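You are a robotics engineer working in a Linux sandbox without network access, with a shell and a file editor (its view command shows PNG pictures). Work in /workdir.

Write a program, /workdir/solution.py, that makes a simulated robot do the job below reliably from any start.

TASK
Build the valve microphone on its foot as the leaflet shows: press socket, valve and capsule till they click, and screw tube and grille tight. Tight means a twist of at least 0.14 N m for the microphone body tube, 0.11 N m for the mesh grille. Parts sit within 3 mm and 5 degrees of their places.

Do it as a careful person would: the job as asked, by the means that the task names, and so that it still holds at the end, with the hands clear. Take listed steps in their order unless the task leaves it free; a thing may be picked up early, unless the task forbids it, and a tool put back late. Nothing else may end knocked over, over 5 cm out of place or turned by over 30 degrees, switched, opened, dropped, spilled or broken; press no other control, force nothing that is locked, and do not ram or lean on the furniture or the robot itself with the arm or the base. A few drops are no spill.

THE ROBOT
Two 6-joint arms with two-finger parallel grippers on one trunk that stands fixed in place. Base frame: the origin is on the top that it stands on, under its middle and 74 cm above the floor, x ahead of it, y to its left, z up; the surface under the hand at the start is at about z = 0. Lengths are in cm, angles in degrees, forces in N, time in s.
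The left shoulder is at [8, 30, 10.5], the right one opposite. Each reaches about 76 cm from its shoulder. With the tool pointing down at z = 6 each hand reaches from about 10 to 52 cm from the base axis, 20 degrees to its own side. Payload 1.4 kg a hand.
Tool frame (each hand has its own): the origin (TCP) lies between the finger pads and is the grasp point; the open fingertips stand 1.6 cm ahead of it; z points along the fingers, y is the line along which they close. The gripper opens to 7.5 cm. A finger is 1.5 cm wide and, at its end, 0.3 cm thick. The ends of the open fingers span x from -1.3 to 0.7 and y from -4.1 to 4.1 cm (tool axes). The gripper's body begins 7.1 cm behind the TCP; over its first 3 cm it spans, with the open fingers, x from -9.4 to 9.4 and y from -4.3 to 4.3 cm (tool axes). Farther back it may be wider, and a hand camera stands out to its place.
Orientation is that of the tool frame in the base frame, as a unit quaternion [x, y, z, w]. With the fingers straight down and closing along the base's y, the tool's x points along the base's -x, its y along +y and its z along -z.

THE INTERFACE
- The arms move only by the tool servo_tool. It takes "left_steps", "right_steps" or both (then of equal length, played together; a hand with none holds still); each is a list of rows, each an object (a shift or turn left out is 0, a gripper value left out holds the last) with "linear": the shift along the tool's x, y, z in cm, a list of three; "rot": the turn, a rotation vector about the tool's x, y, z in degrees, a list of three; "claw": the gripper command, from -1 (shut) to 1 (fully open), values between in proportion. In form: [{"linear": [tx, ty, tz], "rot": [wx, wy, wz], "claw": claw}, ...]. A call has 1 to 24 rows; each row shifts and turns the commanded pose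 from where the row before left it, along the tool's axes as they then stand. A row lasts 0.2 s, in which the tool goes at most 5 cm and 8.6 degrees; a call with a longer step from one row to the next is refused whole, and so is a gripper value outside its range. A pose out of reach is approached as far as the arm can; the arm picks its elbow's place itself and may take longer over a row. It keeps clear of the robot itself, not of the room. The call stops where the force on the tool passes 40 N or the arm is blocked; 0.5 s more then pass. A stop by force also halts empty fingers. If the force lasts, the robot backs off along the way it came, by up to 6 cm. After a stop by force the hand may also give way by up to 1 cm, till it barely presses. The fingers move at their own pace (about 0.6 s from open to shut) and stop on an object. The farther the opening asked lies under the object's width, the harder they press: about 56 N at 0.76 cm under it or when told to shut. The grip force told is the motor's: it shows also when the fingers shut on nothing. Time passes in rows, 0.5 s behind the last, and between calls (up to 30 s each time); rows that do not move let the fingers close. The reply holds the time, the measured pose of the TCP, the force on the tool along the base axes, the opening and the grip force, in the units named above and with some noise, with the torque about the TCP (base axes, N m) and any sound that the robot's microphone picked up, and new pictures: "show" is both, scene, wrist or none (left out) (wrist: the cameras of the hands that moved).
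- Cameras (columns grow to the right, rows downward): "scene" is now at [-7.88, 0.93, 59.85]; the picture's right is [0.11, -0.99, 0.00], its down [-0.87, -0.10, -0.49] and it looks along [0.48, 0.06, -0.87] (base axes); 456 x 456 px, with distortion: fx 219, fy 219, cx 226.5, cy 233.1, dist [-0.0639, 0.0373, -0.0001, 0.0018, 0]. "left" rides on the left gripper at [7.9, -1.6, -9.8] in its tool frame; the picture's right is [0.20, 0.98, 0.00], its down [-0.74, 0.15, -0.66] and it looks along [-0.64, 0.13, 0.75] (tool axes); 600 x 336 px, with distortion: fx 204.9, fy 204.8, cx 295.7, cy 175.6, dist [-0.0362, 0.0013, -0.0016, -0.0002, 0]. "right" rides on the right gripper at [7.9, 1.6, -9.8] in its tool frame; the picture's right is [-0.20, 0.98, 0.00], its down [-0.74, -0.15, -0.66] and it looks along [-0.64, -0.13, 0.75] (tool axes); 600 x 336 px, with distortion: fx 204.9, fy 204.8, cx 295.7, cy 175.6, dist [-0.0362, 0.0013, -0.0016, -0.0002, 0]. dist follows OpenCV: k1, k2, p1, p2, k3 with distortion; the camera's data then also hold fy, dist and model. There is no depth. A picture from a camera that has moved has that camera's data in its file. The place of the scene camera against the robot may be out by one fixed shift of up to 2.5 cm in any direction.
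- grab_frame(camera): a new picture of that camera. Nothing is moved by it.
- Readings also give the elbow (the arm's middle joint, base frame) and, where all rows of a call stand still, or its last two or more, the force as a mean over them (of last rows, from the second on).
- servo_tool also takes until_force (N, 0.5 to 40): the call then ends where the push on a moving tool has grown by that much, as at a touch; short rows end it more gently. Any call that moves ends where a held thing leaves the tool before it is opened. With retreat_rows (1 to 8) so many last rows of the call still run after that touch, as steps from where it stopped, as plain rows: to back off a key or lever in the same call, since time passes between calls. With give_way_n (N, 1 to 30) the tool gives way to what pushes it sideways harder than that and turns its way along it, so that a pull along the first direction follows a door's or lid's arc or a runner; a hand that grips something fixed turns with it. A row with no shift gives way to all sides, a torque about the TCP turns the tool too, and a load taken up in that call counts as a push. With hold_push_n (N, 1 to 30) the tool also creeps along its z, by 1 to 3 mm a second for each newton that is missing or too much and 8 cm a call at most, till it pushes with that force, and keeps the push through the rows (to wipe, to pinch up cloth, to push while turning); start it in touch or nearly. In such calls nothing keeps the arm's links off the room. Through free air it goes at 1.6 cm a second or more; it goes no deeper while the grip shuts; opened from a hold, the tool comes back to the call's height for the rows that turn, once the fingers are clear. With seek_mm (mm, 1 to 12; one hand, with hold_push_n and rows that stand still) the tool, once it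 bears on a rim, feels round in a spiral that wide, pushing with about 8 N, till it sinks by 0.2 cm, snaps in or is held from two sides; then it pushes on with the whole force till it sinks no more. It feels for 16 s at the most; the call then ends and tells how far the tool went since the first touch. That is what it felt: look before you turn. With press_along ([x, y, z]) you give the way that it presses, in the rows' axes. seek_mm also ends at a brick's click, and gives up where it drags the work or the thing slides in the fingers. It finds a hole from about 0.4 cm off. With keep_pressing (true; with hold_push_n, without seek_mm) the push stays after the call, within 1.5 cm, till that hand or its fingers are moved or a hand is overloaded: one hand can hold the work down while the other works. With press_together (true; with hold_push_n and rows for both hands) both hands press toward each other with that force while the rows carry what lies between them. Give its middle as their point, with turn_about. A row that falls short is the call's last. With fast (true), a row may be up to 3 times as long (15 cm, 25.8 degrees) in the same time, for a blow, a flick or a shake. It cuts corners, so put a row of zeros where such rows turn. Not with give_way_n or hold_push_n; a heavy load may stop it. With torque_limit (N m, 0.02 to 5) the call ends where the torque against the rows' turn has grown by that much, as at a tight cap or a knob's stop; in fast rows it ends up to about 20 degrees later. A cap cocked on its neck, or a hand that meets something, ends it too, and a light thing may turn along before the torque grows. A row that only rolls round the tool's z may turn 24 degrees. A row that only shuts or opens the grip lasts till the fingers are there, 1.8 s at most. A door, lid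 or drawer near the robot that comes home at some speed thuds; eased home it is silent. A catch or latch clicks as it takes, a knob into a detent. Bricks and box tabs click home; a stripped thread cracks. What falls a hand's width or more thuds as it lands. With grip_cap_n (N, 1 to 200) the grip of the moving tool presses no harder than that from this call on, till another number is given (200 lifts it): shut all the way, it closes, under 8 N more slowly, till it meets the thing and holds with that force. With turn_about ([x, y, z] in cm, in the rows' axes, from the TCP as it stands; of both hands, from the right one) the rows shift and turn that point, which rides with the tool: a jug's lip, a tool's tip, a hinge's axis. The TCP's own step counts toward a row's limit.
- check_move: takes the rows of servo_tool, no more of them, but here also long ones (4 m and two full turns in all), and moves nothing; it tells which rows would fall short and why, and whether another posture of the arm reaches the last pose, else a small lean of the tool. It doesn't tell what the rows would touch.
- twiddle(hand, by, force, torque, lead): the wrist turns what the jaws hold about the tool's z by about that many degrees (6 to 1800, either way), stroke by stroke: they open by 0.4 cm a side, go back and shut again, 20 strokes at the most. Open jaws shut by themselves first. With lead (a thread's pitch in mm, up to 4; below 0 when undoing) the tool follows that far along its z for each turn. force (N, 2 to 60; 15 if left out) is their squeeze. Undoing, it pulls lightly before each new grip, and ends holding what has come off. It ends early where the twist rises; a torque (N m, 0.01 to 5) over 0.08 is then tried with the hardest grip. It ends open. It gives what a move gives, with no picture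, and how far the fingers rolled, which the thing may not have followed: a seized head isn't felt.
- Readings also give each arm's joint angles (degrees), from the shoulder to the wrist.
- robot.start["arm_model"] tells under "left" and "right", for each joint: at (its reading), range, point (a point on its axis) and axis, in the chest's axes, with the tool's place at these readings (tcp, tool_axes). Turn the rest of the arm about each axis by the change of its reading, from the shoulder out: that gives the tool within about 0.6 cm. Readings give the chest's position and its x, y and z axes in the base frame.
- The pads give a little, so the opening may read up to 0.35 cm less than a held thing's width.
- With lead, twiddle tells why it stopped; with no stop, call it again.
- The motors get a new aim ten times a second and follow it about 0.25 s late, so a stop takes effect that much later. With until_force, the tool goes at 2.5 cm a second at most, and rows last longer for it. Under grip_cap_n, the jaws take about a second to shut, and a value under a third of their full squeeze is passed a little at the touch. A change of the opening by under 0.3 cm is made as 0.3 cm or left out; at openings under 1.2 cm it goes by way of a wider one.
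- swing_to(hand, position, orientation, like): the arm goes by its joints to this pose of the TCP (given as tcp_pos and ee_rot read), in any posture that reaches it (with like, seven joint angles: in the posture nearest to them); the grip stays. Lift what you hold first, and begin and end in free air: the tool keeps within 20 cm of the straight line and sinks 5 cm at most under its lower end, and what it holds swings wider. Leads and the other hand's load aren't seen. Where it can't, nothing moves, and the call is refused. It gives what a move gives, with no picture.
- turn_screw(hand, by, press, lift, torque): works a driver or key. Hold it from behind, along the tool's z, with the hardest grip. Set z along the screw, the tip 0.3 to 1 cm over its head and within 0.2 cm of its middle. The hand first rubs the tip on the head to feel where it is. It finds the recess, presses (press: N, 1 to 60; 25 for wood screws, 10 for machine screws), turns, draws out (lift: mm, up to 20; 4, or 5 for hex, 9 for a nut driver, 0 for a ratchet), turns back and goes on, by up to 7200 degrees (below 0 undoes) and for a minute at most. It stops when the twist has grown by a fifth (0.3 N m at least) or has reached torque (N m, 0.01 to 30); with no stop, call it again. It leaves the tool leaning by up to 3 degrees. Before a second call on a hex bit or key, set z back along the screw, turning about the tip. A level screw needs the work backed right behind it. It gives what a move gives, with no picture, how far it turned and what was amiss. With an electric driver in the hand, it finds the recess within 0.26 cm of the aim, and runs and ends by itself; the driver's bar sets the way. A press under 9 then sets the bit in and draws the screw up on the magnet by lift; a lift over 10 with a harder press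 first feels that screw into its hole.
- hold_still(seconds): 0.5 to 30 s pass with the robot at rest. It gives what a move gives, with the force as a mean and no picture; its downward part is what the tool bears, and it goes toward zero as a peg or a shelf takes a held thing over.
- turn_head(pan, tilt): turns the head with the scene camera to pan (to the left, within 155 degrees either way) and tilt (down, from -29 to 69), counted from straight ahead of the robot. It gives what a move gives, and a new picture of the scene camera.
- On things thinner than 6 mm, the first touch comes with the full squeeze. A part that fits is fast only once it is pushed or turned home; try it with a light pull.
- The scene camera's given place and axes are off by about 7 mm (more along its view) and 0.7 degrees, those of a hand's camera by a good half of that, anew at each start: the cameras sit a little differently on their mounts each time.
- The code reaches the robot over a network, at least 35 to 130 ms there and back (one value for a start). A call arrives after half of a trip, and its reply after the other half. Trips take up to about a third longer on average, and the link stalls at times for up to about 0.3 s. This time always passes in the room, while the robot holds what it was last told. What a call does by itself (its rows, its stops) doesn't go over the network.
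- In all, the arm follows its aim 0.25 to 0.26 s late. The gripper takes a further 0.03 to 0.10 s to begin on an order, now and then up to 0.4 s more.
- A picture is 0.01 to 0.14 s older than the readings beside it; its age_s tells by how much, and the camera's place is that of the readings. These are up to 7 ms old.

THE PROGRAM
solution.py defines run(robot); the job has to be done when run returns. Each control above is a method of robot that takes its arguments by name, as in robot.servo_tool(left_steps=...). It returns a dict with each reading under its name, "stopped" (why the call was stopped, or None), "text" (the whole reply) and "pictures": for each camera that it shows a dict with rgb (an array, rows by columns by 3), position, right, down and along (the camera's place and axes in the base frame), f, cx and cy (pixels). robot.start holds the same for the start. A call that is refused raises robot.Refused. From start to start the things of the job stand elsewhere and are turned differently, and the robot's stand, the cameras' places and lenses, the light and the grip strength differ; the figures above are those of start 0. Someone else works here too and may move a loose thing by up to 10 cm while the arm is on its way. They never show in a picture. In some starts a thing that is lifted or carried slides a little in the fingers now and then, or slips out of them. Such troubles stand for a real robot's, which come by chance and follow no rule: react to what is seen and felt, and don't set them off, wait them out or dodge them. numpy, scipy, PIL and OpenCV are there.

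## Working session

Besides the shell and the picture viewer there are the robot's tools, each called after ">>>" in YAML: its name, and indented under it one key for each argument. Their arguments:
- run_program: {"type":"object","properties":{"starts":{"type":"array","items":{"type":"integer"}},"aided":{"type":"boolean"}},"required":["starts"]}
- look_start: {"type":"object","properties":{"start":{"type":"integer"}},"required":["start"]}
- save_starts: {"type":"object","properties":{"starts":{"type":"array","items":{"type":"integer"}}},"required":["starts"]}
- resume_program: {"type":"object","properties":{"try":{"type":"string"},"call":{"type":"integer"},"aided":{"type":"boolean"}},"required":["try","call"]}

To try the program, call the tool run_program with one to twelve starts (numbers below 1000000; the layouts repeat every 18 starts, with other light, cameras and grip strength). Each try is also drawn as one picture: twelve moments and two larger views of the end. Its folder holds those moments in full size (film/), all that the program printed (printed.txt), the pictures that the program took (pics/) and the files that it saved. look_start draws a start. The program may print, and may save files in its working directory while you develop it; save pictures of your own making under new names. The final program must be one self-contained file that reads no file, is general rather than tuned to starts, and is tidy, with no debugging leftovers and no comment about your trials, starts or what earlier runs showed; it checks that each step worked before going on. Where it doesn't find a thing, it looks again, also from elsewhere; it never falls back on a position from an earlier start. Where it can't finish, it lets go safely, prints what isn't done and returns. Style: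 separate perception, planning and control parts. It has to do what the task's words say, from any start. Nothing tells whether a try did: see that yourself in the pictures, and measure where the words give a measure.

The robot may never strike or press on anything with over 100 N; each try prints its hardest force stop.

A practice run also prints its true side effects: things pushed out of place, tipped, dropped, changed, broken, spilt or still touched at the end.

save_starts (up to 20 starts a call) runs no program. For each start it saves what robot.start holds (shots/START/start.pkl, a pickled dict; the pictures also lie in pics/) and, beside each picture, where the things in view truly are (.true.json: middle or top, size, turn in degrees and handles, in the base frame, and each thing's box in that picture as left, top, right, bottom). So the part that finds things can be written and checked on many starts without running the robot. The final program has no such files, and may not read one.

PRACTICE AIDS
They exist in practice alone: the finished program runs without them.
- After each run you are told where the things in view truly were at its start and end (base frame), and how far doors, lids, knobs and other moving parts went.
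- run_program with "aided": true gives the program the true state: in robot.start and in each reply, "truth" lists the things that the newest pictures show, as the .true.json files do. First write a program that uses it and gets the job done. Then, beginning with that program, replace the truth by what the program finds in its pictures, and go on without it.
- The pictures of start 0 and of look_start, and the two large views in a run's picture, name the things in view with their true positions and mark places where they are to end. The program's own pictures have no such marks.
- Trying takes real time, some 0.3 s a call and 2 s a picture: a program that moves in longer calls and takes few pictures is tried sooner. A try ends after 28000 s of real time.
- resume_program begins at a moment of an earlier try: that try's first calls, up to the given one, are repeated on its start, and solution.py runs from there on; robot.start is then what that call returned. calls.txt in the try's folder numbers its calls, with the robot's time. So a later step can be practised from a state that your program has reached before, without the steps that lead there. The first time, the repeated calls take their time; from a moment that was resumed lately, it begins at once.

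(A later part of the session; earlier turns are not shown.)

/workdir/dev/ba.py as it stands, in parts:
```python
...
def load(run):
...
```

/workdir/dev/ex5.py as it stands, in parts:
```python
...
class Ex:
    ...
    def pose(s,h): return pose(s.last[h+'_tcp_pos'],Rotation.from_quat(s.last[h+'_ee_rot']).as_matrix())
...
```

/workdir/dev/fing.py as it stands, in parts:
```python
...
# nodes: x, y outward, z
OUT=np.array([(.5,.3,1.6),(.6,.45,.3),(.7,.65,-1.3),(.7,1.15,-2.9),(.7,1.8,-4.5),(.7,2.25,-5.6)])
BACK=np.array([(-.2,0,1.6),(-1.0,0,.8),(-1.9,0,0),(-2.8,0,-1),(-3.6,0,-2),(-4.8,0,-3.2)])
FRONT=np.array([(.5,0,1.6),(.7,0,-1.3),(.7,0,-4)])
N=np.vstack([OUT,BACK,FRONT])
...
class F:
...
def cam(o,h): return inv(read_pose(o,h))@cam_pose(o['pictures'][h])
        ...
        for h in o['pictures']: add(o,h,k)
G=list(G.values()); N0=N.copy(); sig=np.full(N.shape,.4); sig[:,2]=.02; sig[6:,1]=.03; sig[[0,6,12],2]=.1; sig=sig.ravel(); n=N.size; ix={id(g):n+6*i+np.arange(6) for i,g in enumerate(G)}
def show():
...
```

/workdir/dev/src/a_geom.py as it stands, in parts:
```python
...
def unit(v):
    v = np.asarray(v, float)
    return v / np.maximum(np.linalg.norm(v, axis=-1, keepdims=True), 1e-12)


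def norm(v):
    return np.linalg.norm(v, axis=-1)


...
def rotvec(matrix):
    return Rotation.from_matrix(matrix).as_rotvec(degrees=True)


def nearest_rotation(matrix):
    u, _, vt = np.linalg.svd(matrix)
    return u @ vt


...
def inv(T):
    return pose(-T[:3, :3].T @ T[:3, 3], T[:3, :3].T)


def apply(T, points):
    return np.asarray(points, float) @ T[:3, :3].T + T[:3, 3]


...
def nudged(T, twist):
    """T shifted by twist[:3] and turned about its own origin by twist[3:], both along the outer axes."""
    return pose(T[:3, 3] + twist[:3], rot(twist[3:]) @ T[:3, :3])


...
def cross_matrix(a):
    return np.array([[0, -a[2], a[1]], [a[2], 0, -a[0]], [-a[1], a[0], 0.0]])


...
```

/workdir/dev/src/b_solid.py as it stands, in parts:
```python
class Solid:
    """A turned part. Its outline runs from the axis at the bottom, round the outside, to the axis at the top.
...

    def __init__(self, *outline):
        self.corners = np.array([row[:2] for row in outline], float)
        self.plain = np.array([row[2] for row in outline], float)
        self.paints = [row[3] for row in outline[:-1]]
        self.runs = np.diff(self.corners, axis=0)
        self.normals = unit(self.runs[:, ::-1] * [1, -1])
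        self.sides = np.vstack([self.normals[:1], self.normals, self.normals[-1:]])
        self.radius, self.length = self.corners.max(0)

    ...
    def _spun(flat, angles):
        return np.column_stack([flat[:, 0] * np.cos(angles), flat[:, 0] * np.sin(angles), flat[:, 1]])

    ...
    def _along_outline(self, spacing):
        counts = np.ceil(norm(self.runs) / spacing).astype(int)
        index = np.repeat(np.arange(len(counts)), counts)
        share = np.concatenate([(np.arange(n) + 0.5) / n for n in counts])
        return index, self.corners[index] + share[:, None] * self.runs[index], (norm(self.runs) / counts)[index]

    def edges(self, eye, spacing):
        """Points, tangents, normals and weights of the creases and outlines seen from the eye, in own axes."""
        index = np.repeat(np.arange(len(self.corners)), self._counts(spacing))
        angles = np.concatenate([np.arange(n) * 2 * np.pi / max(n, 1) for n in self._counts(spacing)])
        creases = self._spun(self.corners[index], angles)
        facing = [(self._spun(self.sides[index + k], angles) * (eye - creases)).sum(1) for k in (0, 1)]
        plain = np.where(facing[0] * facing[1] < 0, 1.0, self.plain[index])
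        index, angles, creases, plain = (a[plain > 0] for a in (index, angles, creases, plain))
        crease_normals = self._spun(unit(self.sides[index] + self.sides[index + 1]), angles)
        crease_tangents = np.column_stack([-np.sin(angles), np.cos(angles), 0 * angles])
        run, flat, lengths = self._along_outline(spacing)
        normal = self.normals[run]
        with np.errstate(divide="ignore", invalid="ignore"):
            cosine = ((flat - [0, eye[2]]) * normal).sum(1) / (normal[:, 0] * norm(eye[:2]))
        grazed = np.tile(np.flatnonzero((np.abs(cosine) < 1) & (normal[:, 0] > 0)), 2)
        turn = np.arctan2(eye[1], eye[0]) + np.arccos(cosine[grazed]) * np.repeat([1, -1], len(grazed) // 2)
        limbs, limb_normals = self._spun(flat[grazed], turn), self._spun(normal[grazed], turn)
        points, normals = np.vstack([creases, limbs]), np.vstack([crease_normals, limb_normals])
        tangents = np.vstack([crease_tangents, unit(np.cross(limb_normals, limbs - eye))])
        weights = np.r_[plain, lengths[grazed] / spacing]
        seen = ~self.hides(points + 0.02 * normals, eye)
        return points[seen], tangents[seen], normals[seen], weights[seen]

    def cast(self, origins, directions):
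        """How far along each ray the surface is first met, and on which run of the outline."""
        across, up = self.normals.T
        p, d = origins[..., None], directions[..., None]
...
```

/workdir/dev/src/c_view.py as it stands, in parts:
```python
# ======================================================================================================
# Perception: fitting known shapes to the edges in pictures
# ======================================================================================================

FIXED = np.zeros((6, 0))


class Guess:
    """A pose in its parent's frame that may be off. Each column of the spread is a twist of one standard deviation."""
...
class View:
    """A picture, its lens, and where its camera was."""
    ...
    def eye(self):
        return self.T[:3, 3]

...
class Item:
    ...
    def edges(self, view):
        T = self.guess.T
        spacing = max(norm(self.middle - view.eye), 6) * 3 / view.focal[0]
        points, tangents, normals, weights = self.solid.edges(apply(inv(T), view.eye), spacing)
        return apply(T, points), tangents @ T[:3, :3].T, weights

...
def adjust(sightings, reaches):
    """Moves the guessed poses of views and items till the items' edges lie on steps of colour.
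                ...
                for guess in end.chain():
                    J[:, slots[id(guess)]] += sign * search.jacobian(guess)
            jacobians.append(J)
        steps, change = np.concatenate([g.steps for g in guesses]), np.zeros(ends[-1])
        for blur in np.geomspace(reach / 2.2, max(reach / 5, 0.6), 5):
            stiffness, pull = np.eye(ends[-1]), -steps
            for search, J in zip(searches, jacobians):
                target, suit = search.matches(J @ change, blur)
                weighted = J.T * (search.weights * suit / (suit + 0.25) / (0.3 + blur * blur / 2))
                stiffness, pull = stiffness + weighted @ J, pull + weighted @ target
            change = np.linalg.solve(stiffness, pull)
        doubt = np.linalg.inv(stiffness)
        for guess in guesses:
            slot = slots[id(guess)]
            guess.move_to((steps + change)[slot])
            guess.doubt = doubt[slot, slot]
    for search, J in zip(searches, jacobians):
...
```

View /workdir/pics/m.png

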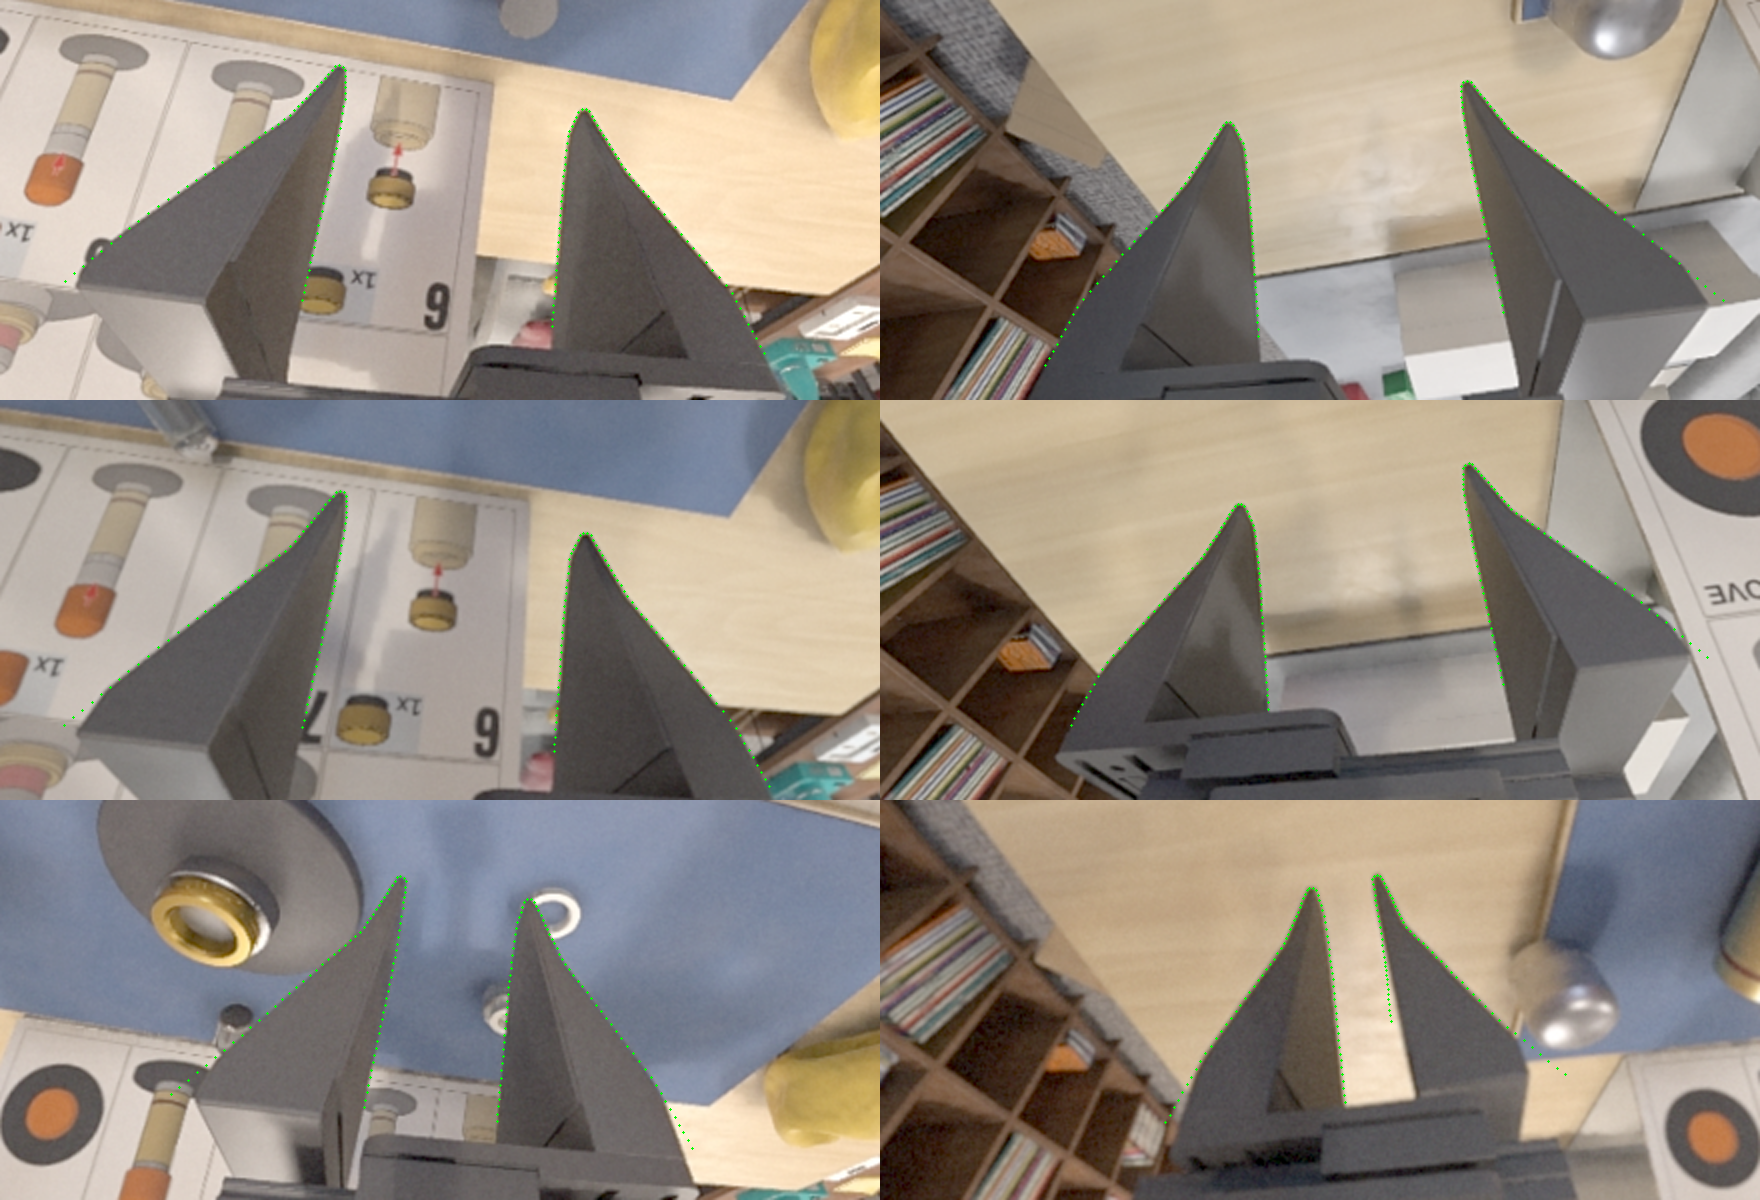

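```bash
cd /workdir; export OMP_NUM_THREADS=1; python - <<'E'
s=open('dev/fing.py').read()
s=s.replace("OUT=np.array([(.5,.3,1.6),(.6,.45,.3),(.7,.65,-1.3),(.7,1.15,-2.9),(.7,1.8,-4.5),(.7,2.25,-5.6)])","OUT=np.array([(.7,.25,1.6),(.7,.5,.3),(.7,.75,-1.2),(.7,1.5,-2.9),(.7,2.2,-4.6),(.7,2.4,-5.3)])")
s=s.replace("BACK=np.array([(-.2,0,1.6),(-1.0,0,.8),","BACK=np.array([(-.4,0,1.6),(-1.2,0,.8),").replace("FRONT=np.array([(.5,0,1.6)","FRONT=np.array([(.7,0,1.6)")
s=s.replace("sig[6:,1]=.03; sig[[0,6,12],2]=.1;","sig[6:,1]=.001; sig[[0,6,12],2]=.02; sig[:6,0]=.01; sig[12:,0]=.01; sig[2,2]=sig[4,2]=.2;")
s+='''
for k,r in((8,'005_start8'),(9,'007_start9'),(0,'007_start0')):
  for h in('left','right'):
    A=[]
    for t,o,c in pickle.load(open(f'runs/{r}/log.pkl','rb')):
        if h in o['pictures']:
            g=Guess(cam(o,h),np.diag([.25]*3+[.25]*3)); v=View(o['pictures'][h],g); adjust([(v,F(o[h+'_width']),[])],(14,8,4,2)); A.append(np.r_[g.spread@g.steps,apply(g.T@inv(g.start),[0,0,0])])
    print(r,h,np.median(A,0),np.std(A,0))
'''
open('dev/fing.py','w').write(s)
E
python dev/fing.py "(16,12,8,6,4,4,3,3,2,2)" save | tail -23
```

```text
2 0.7001752009190423 0.4230782495473666
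[[ 0.68  0.24  1.53]
 [ 0.7   0.44  0.3 ]
 [ 0.72  0.69 -1.18]
 [ 0.74  1.38 -2.9 ]
 [ 0.73  2.1  -4.61]
 [ 0.67  2.41 -5.29]
 [-0.41 -0.    1.65]
 [-1.21 -0.    0.8 ]
 [-1.86 -0.    0.  ]
 [-2.53  0.   -1.  ]
 [-3.23  0.   -2.  ]
 [-4.06  0.   -3.2 ]
 [ 0.66 -0.    1.59]
 [ 0.7   0.   -1.3 ]
 [ 0.7   0.   -4.  ]]
[-0.06  0.03  0.11 -0.    0.1  -0.04] [0.28 0.22 0.39 0.23 0.21 0.3 ]
005_start8 left [ 0.02  0.2   1.03 -0.01  0.29 -0.27  0.09  0.23  1.07] [0.03 0.02 0.02 0.08 0.07 0.04 0.03 0.02 0.02]
005_start8 right [ 0.17 -0.14  0.01  0.09  0.28  0.12  0.23 -0.17  0.04] [0.08 0.05 0.03 0.04 0.06 0.05 0.09 0.05 0.03]
007_start9 left [ 0.08 -0.07  0.13  0.09  0.23 -0.14  0.11 -0.07  0.17] [0.04 0.02 0.03 0.07 0.1  0.07 0.04 0.01 0.03]
007_start9 right [-0.62 -0.22  0.57 -0.15 -0.21  0.14 -0.65 -0.2   0.56] [0.24 0.21 0.53 0.13 0.17 0.09 0.23 0.21 0.55]
007_start0 left [-0.38  0.36  0.53  0.09 -0.04 -0.2  -0.38  0.37  0.53] [0.04 0.02 0.02 0.05 0.07 0.05 0.04 0.02 0.02]
007_start0 right [-0.38  0.09 -0.15 -0.56 -0.14  0.45 -0.39  0.13 -0.15] [0.05 0.07 0.02 0.06 0.05 0.06 0.05 0.07 0.02]
```

```bash
cd /workdir; export OMP_NUM_THREADS=1
cat >> dev/src/b_solid.py <<'E'

    def skin(self, spacing):
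        """Points spread over the surface: the points, their normals, their runs and the area that each stands for."""
        run, flat, lengths = self._along_outline(spacing)
        counts = np.ceil(2 * np.pi * flat[:, 0] / spacing).astype(int)
        index = np.repeat(np.arange(len(run)), counts)
        angles = np.concatenate([(np.arange(n) + k % 2 / 2) * 2 * np.pi / n for k, n in enumerate(counts)])
        areas = (2 * np.pi * flat[:, 0] * lengths / counts)[index]
        return self._spun(flat[index], angles), self._spun(self.normals[run[index]], angles), run[index], areas


class Convex:
    """The convex hull of some points."""

    def __init__(self, points):
        self.planes = np.unique(ConvexHull(points).equations.round(6), axis=0)

    def _heights(self, points):
        return points @ self.planes[:, :3].T + self.planes[:, 3]

    def distance(self, points):
        return self._heights(points).max(-1)

    def hides(self, points, eye, margin=0.12):
        start, end = self._heights(eye) - margin, self._heights(points) - margin
        crossing = start / np.where(start == end, 1e-9, start - end)
        enter = np.where(start > 0, np.where(end < 0, crossing, np.inf), 0).max(-1)
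        return enter < np.where((start <= 0) & (end > 0), crossing, 1).min(-1)


class Balls:
    def __init__(self, middles, radii):
        self.middles, self.radii = middles, radii

    def distance(self, points):
        squares = (points ** 2).sum(-1)[..., None] - 2 * points @ self.middles.T + (self.middles ** 2).sum(-1)
        return (np.sqrt(np.maximum(squares, 0)) - self.radii).min(-1)

    def hides(self, points, eye):
        middles = self.middles - eye
        reach = np.clip(unit(points - eye) @ middles.T, 0, norm(points - eye)[:, None])
        gaps = (middles ** 2).sum(1) - 2 * reach * (unit(points - eye) @ middles.T) + reach ** 2
        return (gaps < self.radii ** 2).any(1)


def box(low, high):
    return Convex(np.array(list(itertools.product(*zip(low, high))), float))
E
python - <<'E'
s=open('/workdir/dev/src/b_solid.py').read()
s='''# ======================================================================================================
# Shapes
# ======================================================================================================


'''+s.lstrip()
s=s.replace('''    def __init__(self, *outline):
''','''    def __init__(self, *outline, inside=None):
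        self.inside = inside
''').replace('''        seen = ~self.hides(points + 0.02 * normals, eye)
        return points[seen], tangents[seen], normals[seen], weights[seen]
''','''        seen = ~self.hides(points + 0.02 * normals, eye)
        found = points[seen], tangents[seen], weights[seen]
        if self.inside:
            return tuple(np.concatenate(pair) for pair in zip(found, self.inside.edges(eye, 1.5 * spacing)))
        return found
''').replace('Points, tangents, normals and weights','Points, tangents and weights')
open('/workdir/dev/src/b_solid.py','w').write(s)
s=open('/workdir/dev/src/c_view.py').read()
s=s.replace('points, tangents, normals, weights = self.solid.edges','points, tangents, weights = self.solid.edges').replace('/ (0.3 + blur * blur / 2))','/ (1 + 1.6 * blur * blur))')
s+='''

class Fingers:
    """A gripper as its own camera sees it."""

    step = staticmethod(any_step)

    def __init__(self, guess, width):
        self.guess, self.width = guess, width
        shift = [0, width / 2, 0]
        self.hulls = [Convex((FINGER_POINTS[chosen] + shift) * [1, side, 1]) for side in (1, -1)
                      for chosen in (FINGER_POINTS[:, 2] >= -1.2, FINGER_POINTS[:, 2] <= -1.2)]
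        self.hulls.append(box([-9.4, -6.5, -10], [1.0, 6.5, -6.4]))

    def edges(self, view):
        points, tangents = [], []
        for side in (1, -1):
            wire = (FINGER_OUTLINE + [0, self.width / 2, 0]) * [1, side, 1]
            for a, b in zip(wire, wire[1:]):
                count = max(int(norm(b - a) / 0.2), 2)
                points += [a + (b - a) * (k + 0.5) / count for k in range(count)]
                tangents += [unit(b - a)] * count
        T = self.guess.T
        return apply(T, points), np.array(tangents) @ T[:3, :3].T, np.ones(len(points))

    def hides(self, points, eye):
        back = inv(self.guess.T)
        return np.any([hull.hides(apply(back, points), apply(back, eye)) for hull in self.hulls], axis=0)
'''
open('/workdir/dev/src/c_view.py','w').write(s)
E
cat > dev/src/b_things.py <<'E'
BOARD_TOP = 1.1
BOARD_HALF = np.array([12.5, 33.0, 0])
FELT_HALF = np.array([12.16, 32.69, 0])
RING_PLACE = np.array([-4.97, 13.02, BOARD_TOP])
RING = Solid((1.0, 0, 0.5, "white"), (1.41, 0, 0.8, "white"), (1.41, 0.5, 1, "white"), (1.0, 0.5, 1, "white"),
             (1.0, 0, 0, None))
SOLIDS = {
    "foot": Solid((0, 0, 0, "iron"), (5.74, 0, 0.6, "iron"), (5.74, 1.12, 0.6, "iron"), (2.33, 1.8, 0.3, "steel"),
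                  (2.33, 2.84, 0.5, "steel"), (1.95, 2.84, 0.7, "brass"), (1.95, 4.08, 1, "brass"),
                  (1.43, 4.08, 1, "brass"), (1.43, 3.05, 0.7, "steel"), (0, 3.05, 0, None)),
    "transformer": Solid((0, 0, 0, "steel"), (1.28, 0, 0.5, "steel"), (1.28, 0.77, 1, "red"), (1.28, 1.97, 1, "steel"),
                         (1.28, 2.63, 0.6, "steel"), (1.2, 2.79, 0.8, "steel"), (0, 2.79, 0, None)),
    "socket": Solid((0, 0, 0, "white"), (1.75, 0, 1, "white"), (1.75, 1.11, 0.6, "white"), (1.3, 1.2, 0.4, "white"),
                    (1.3, 1.76, 1, "white"), (0.85, 1.76, 1, "white"), (0.85, 1.1, 0.3, "white"), (0, 1.1, 0, None)),
    "valve": Solid((0, 0.65, 0, "black"), (1.0, 0.65, 1, "glass"), (1.0, 4.15, 0, "glass"), (0.95, 4.3, 0.5, "mirror"),
                   (0.8, 4.6, 0, "mirror"), (0.3, 4.87, 0, "mirror"), (0, 4.9, 0, None),
                   inside=Solid((0, 1.13, 0, None), (0.97, 1.13, 0.7, None), (0.59, 1.14, 0.5, None),
                                (0.59, 3.8, 0, None), (0.97, 3.81, 0.7, None), (0, 3.82, 0, None))),
    "tube": Solid((1.37, 9.3, 0, "tube"), (2.16, 9.3, 0, "tube"), (2.16, 0, 0.7, "tube"), (2.32, 0, 1, "tube"),
                  (2.32, 1.21, 1, "red"), (2.32, 1.69, 1, "tube"), (2.32, 9.54, 1, "brass"), (1.97, 9.54, 0.6, "brass"),
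                  (1.97, 10.28, 0.8, "brass"), (1.37, 10.28, 1, "brass"), (1.37, 9.3, 0, None)),
    "capsule": Solid((0, 0, 0, "black"), (1.25, 0, 1, "black"), (1.25, 0.87, 0, "brass"), (1.62, 0.87, 1, "brass"),
                     (1.62, 2.12, 0.7, "brass"), (1.56, 2.22, 0.3, "brass"), (1.25, 2.22, 1, "brass"),
                     (0, 2.22, 0, None)),
    "grille": Solid((0, 0, 0, "steel"), (2.34, 0, 0.5, "steel"), (2.33, 1.2, 0.5, "steel"), (2.31, 3.6, 0.6, "steel"),
                    (2.22, 4.0, 0, "steel"), (1.87, 4.45, 0, "steel"), (1.44, 4.68, 0, "steel"), (0, 4.73, 0, None)),
    "foam": Solid((0, 0, 0, "orange"), (2.88, 0, 1, "orange"), (2.88, 4.27, 0, "orange"), (2.26, 5.08, 0, "orange"),
                  (1.47, 5.43, 0, "orange"), (0, 5.5, 0, None)),
}

# A finger in the tool's axes, y counted outward from its pad: its outline as the hand's camera sees it, and its bulk.
FINGER_OUTLINE = np.array([(0.67, 2.41, -5.29), (0.73, 2.1, -4.61), (0.72, 0.69, -1.18), (0.7, 0.44, 0.3),
                           (0.68, 0.24, 1.53), (0.66, 0, 1.59), (-0.41, 0, 1.65), (-1.21, 0, 0.8), (-1.86, 0, 0),
                           (-2.53, 0, -1), (-3.23, 0, -2), (-4.06, 0, -3.2)])
FINGER_POINTS = np.array([(x, y, z) for z, back, thick in (
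    (1.6, -0.5, 0.3), (0.8, -1.25, 0.4), (0, -1.9, 0.5), (-1.2, -2.8, 0.75), (-2.2, -3.6, 1.15), (-3.2, -4.6, 1.55),
    (-4.4, -6.6, 2.1), (-5.4, -9.0, 2.45), (-7.2, -9.4, 2.5))
    for x in np.linspace(back, 0.7, int((0.7 - back) / 1.7) + 2) for y in (0, thick)])
HAND_BALLS = np.array([(x, y, -8.3, 1.4) for x in (-8, -5.6, -3.2, -0.7) for y in (-3, 0, 3)]
                      + [(-4.4, 0, z, 3.1) for z in (-10.5, -13, -15.5, -18)]
                      + [(-8, 0, -11, 1.6), (1, 0, -12, 1.0), (3.5, 0, -12, 1.0), (6, 0, -11.8, 1.2)])
CAMERA_BALL = np.array([8.5, -1.6, -10.5, 2.2])
E
cat > dev/src/d_arm.py <<'E'
# ======================================================================================================
# Planning: the arms' reach
# ======================================================================================================

MIDDLE_POSTURE = np.array([0.0, 0, 105, 60, 90, 0])
BACKLASH = np.array([0.19, 0.04, 0.02, 0.05, 0.1, 0.11])


class Arm:
    """One arm's joints and links. Its errors (joint zeros, joint gains, base pose, tool pose) are learnt from looks."""

    def __init__(self, model, chest):
        self.real = [i for i, axis in enumerate(model["axis"]) if norm(axis) > 0.5]
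        self.home = np.array(model["at"])[self.real]
        self.limits = np.array(model["range"])[self.real]
        self.limits[1:5] = self.limits[1:5].clip([[-26], [-180], [-180], [15]], [[180], [144], [180], [165]])
        self.points = np.array(model["point"])[self.real] + chest
        self.axes = unit(np.array(model["axis"])[self.real])
        self.tool = pose(np.array(model["tcp"]) + chest, nearest_rotation(np.array(model["tool_axes"]).T))
        self.side = np.sign(self.points[0, 1])
        self.base = self.points[0] * [1, 1, 0]
        self._cross = np.array([cross_matrix(axis) for axis in self.axes])
        shoulder, elbow, wrist, knuckle = self.points[1:5]
        outward = unit(wrist - elbow)
        links = [(1, shoulder + s * (elbow - shoulder), 4.5) for s in np.linspace(0.2, 1, 5)]
        links += [(2, elbow + s * (wrist - elbow) + 2.5 * (1 - s) * np.cross(outward, Y), 5.5 - 1.5 * s)
                  for s in np.linspace(0, 1, 7)]
        links += [(3, (wrist + knuckle) / 2 + [2, 0, 0], 3.2), (3, knuckle + [1.5, 0, 0], 3.5)]
        self._links = [np.array(column) for column in zip(*links)]
        self.set_errors(np.zeros(24))
        root = np.diag(np.r_[0.4, 0.4, 0.4, 2.8, 1.8, 2.8, [0.002] * 6, [0.4] * 3, [0.55] * 3, [0.1] * 3, [0.3] * 3])
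        root[12:15, :6] = -self.jacobians(self.home)[1][0, :3] @ root[:6, :6]
        self.covariance = root @ root.T

    def set_errors(self, errors):
        self.errors = errors
        self._base_error = nudged(pose(self.base), errors[12:18]) @ pose(-self.base)
        self._tool = self.tool @ nudged(np.eye(4), errors[18:])

    def error_twists(self, q):
        """The tool's twist for a unit of each error."""
        tools, J = self.jacobians(q)
        base = np.eye(6)
        base[:3, 3:] = -np.radians(cross_matrix(tools[0, :3, 3] - self.base))
        return np.hstack([J[0], J[0] * (q - MIDDLE_POSTURE), base, np.kron(np.eye(2), tools[0, :3, :3])])

    def _motions(self, q):
        """For each posture and joint, the motion of what follows that joint from the home posture."""
        q = np.atleast_2d(q)
        angles = np.radians(q + self.errors[:6] + self.errors[6:12] * (q - MIDDLE_POSTURE) - self.home)[..., None, None]
        R = np.eye(3) + np.sin(angles) * self._cross + (1 - np.cos(angles)) * (self._cross @ self._cross)
        T = np.tile(np.eye(4), (len(R), 6, 1, 1))
        T[..., :3, :3] = R
        T[..., :3, 3] = self.points - np.einsum("njab,jb->nja", R, self.points)
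        T[:, 0] = self._base_error @ T[:, 0]
        for joint in range(1, 6):
            T[:, joint] = T[:, joint - 1] @ T[:, joint]
        return T

    def forward(self, q):
        tools = self._motions(q)[:, 5] @ self._tool
        return tools if np.ndim(q) > 1 else tools[0]

    def jacobians(self, q):
        """The tool's poses and their twists for a degree of each joint."""
        T = self._motions(q)
        tools = T[:, 5] @ self._tool
        axes = np.einsum("njab,jb->nja", T[..., :3, :3], self.axes)
        points = np.einsum("njab,jb->nja", T[..., :3, :3], self.points) + T[..., :3, 3]
        linear = np.radians(np.cross(axes, tools[:, None, :3, 3] - points))
        return tools, np.concatenate([linear, axes], -1).transpose(0, 2, 1)

    def inverse(self, targets, seed=None):
        """Postures for a stack of tool poses, and the least room to a joint limit (negative if out of reach)."""
        targets = np.asarray(targets).reshape(-1, 4, 4)
        q = np.array(np.broadcast_to(self._seed(targets) if seed is None else seed, (len(targets), 6)))
        scale, misses = np.array([1, 1, 1, 0.25, 0.25, 0.25]), np.ones(len(q))
        for _ in range(30):
            busy = np.flatnonzero(misses > 1e-3)
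            if not len(busy):
                break
            tools, J = self.jacobians(q[busy])
            turn = rotvec(targets[busy, :3, :3] @ tools[:, :3, :3].transpose(0, 2, 1))
            error = np.hstack([targets[busy, :3, 3] - tools[:, :3, 3], turn]) * scale
            misses[busy] = np.abs(error).max(1)
            J = J * scale[:, None]
            Jt = J.transpose(0, 2, 1)
            step = np.linalg.solve(Jt @ J + 2e-4 * np.eye(6), Jt @ error[..., None])[..., 0]
            q[busy] += step * np.minimum(1, 25 / np.abs(step).max(1, keepdims=True).clip(1e-9))
            q[:, 5] = (q[:, 5] + 180) % 360 - 180
            q[:, :5] = q[:, :5].clip(self.limits[:5, 0] - 12, self.limits[:5, 1] + 12)
        return q, np.where(misses < 0.02, self.room(q), -90.0)

    def _seed(self, targets):
        q = np.tile([0.0, 10, 95, 60, 90, 0], (len(targets), 1))
        wrists = targets[:, :3, 3] - 4.4 * targets[:, :3, 0] - 16 * targets[:, :3, 2] - self.base
        q[:, 0] = np.degrees(np.arctan2(wrists[:, 1], wrists[:, 0])) * self.axes[0, 2]
        return q

    def room(self, q):
        return np.minimum(q - self.limits[:, 0], self.limits[:, 1] - q).min(-1)

    def balls(self, q):
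        """Balls that cover the links and the gripper's body: middles for each posture, and radii."""
        joints, middles, radii = self._links
        T = self._motions(q)
        links = np.einsum("nkab,kb->nka", T[:, joints, :3, :3], middles) + T[:, joints, :3, 3]
        body = np.vstack([HAND_BALLS, CAMERA_BALL * [1, self.side, 1, 1]])
        return np.concatenate([links, carried(T[:, 5] @ self._tool, body[:, :3])], 1), np.r_[radii, body[:, 3]]


def carried(poses, points):
    """The points as each of the poses carries them."""
    return points @ poses[:, :3, :3].transpose(0, 2, 1) + poses[:, None, :3, 3]


def finger_points(width):
    finger = FINGER_POINTS + [0, width / 2, 0]
    return np.vstack([finger, finger * [1, -1, 1]])
E
python - <<'E'
import sys;sys.path.insert(0,'/workdir/dev')
from lib import *
st=pickle.load(open('shots/0/start.pkl','rb')); print(st['arm_model']['left']); print({k:(v if k!='rgb' else v.shape) for k,v in st['pictures']['left'].items()}); print([k for k in st])
E
```

```text
{'at': [0.57, 25.08, 0.0, 76.26, 79.5, 89.25, 0.85], 'range': [[-148.0, 173.0], [-88.0, 118.0], [0.0, 0.0], [2.0, 175.0], [-88.0, 88.0], [2.0, 178.0], [-118.0, 118.0]], 'point': [[6.0, 30.0, -4.09], [8.0, 29.98, 0.0], [8.0, 29.98, 0.0], [19.19, 29.87, 23.92], [44.39, 29.61, 24.98], [48.23, 29.58, 17.52], [44.23, 29.57, 14.05]], 'axis': [[0.0, 0.0, -1.0], [0.01, 1.0, 0.0], [0.0, 0.0, 0.0], [0.01, 1.0, 0.0], [0.01, 1.0, 0.0], [0.9998, -0.01, -0.0146], [0.0148, 0.013, 0.9998]], 'slides': [False, False, False, False, False, False, False], 'tcp': [39.64, 29.38, 1.02], 'tool_axes': [[-0.9999, -0.0049, 0.0148], [-0.0051, 0.9999, -0.0129], [-0.0148, -0.013, -0.9998]]}
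{'position': array([31.91, 27.84, 21.54]), 'right': array([-0.21,  0.98, -0.01]), 'down': array([0.75, 0.17, 0.64]), 'along': array([ 0.63,  0.13, -0.77]), 'f': 204.9, 'cx': 295.7, 'cy': 175.6, 'fy': 204.8, 'dist': array([-0.04,  0.  , -0.  , -0.  ,  0.  ]), 'model': 'radial', 'age_s': 0.025, 'rgb': (336, 600, 3)}
['stopped', 'text', 'time', 'left_tcp_pos', 'left_ee_rot', 'left_wrist_force', 'left_torque', 'left_width', 'left_finger_force', 'left_joint angles', 'left_elbow', 'right_tcp_pos', 'right_ee_rot', 'right_wrist_force', 'right_torque', 'right_width', 'right_finger_force', 'right_joint angles', 'right_elbow', 'chest position', 'chest axes', 'head pan, tilt', 'pictures', 'arm_model']
```

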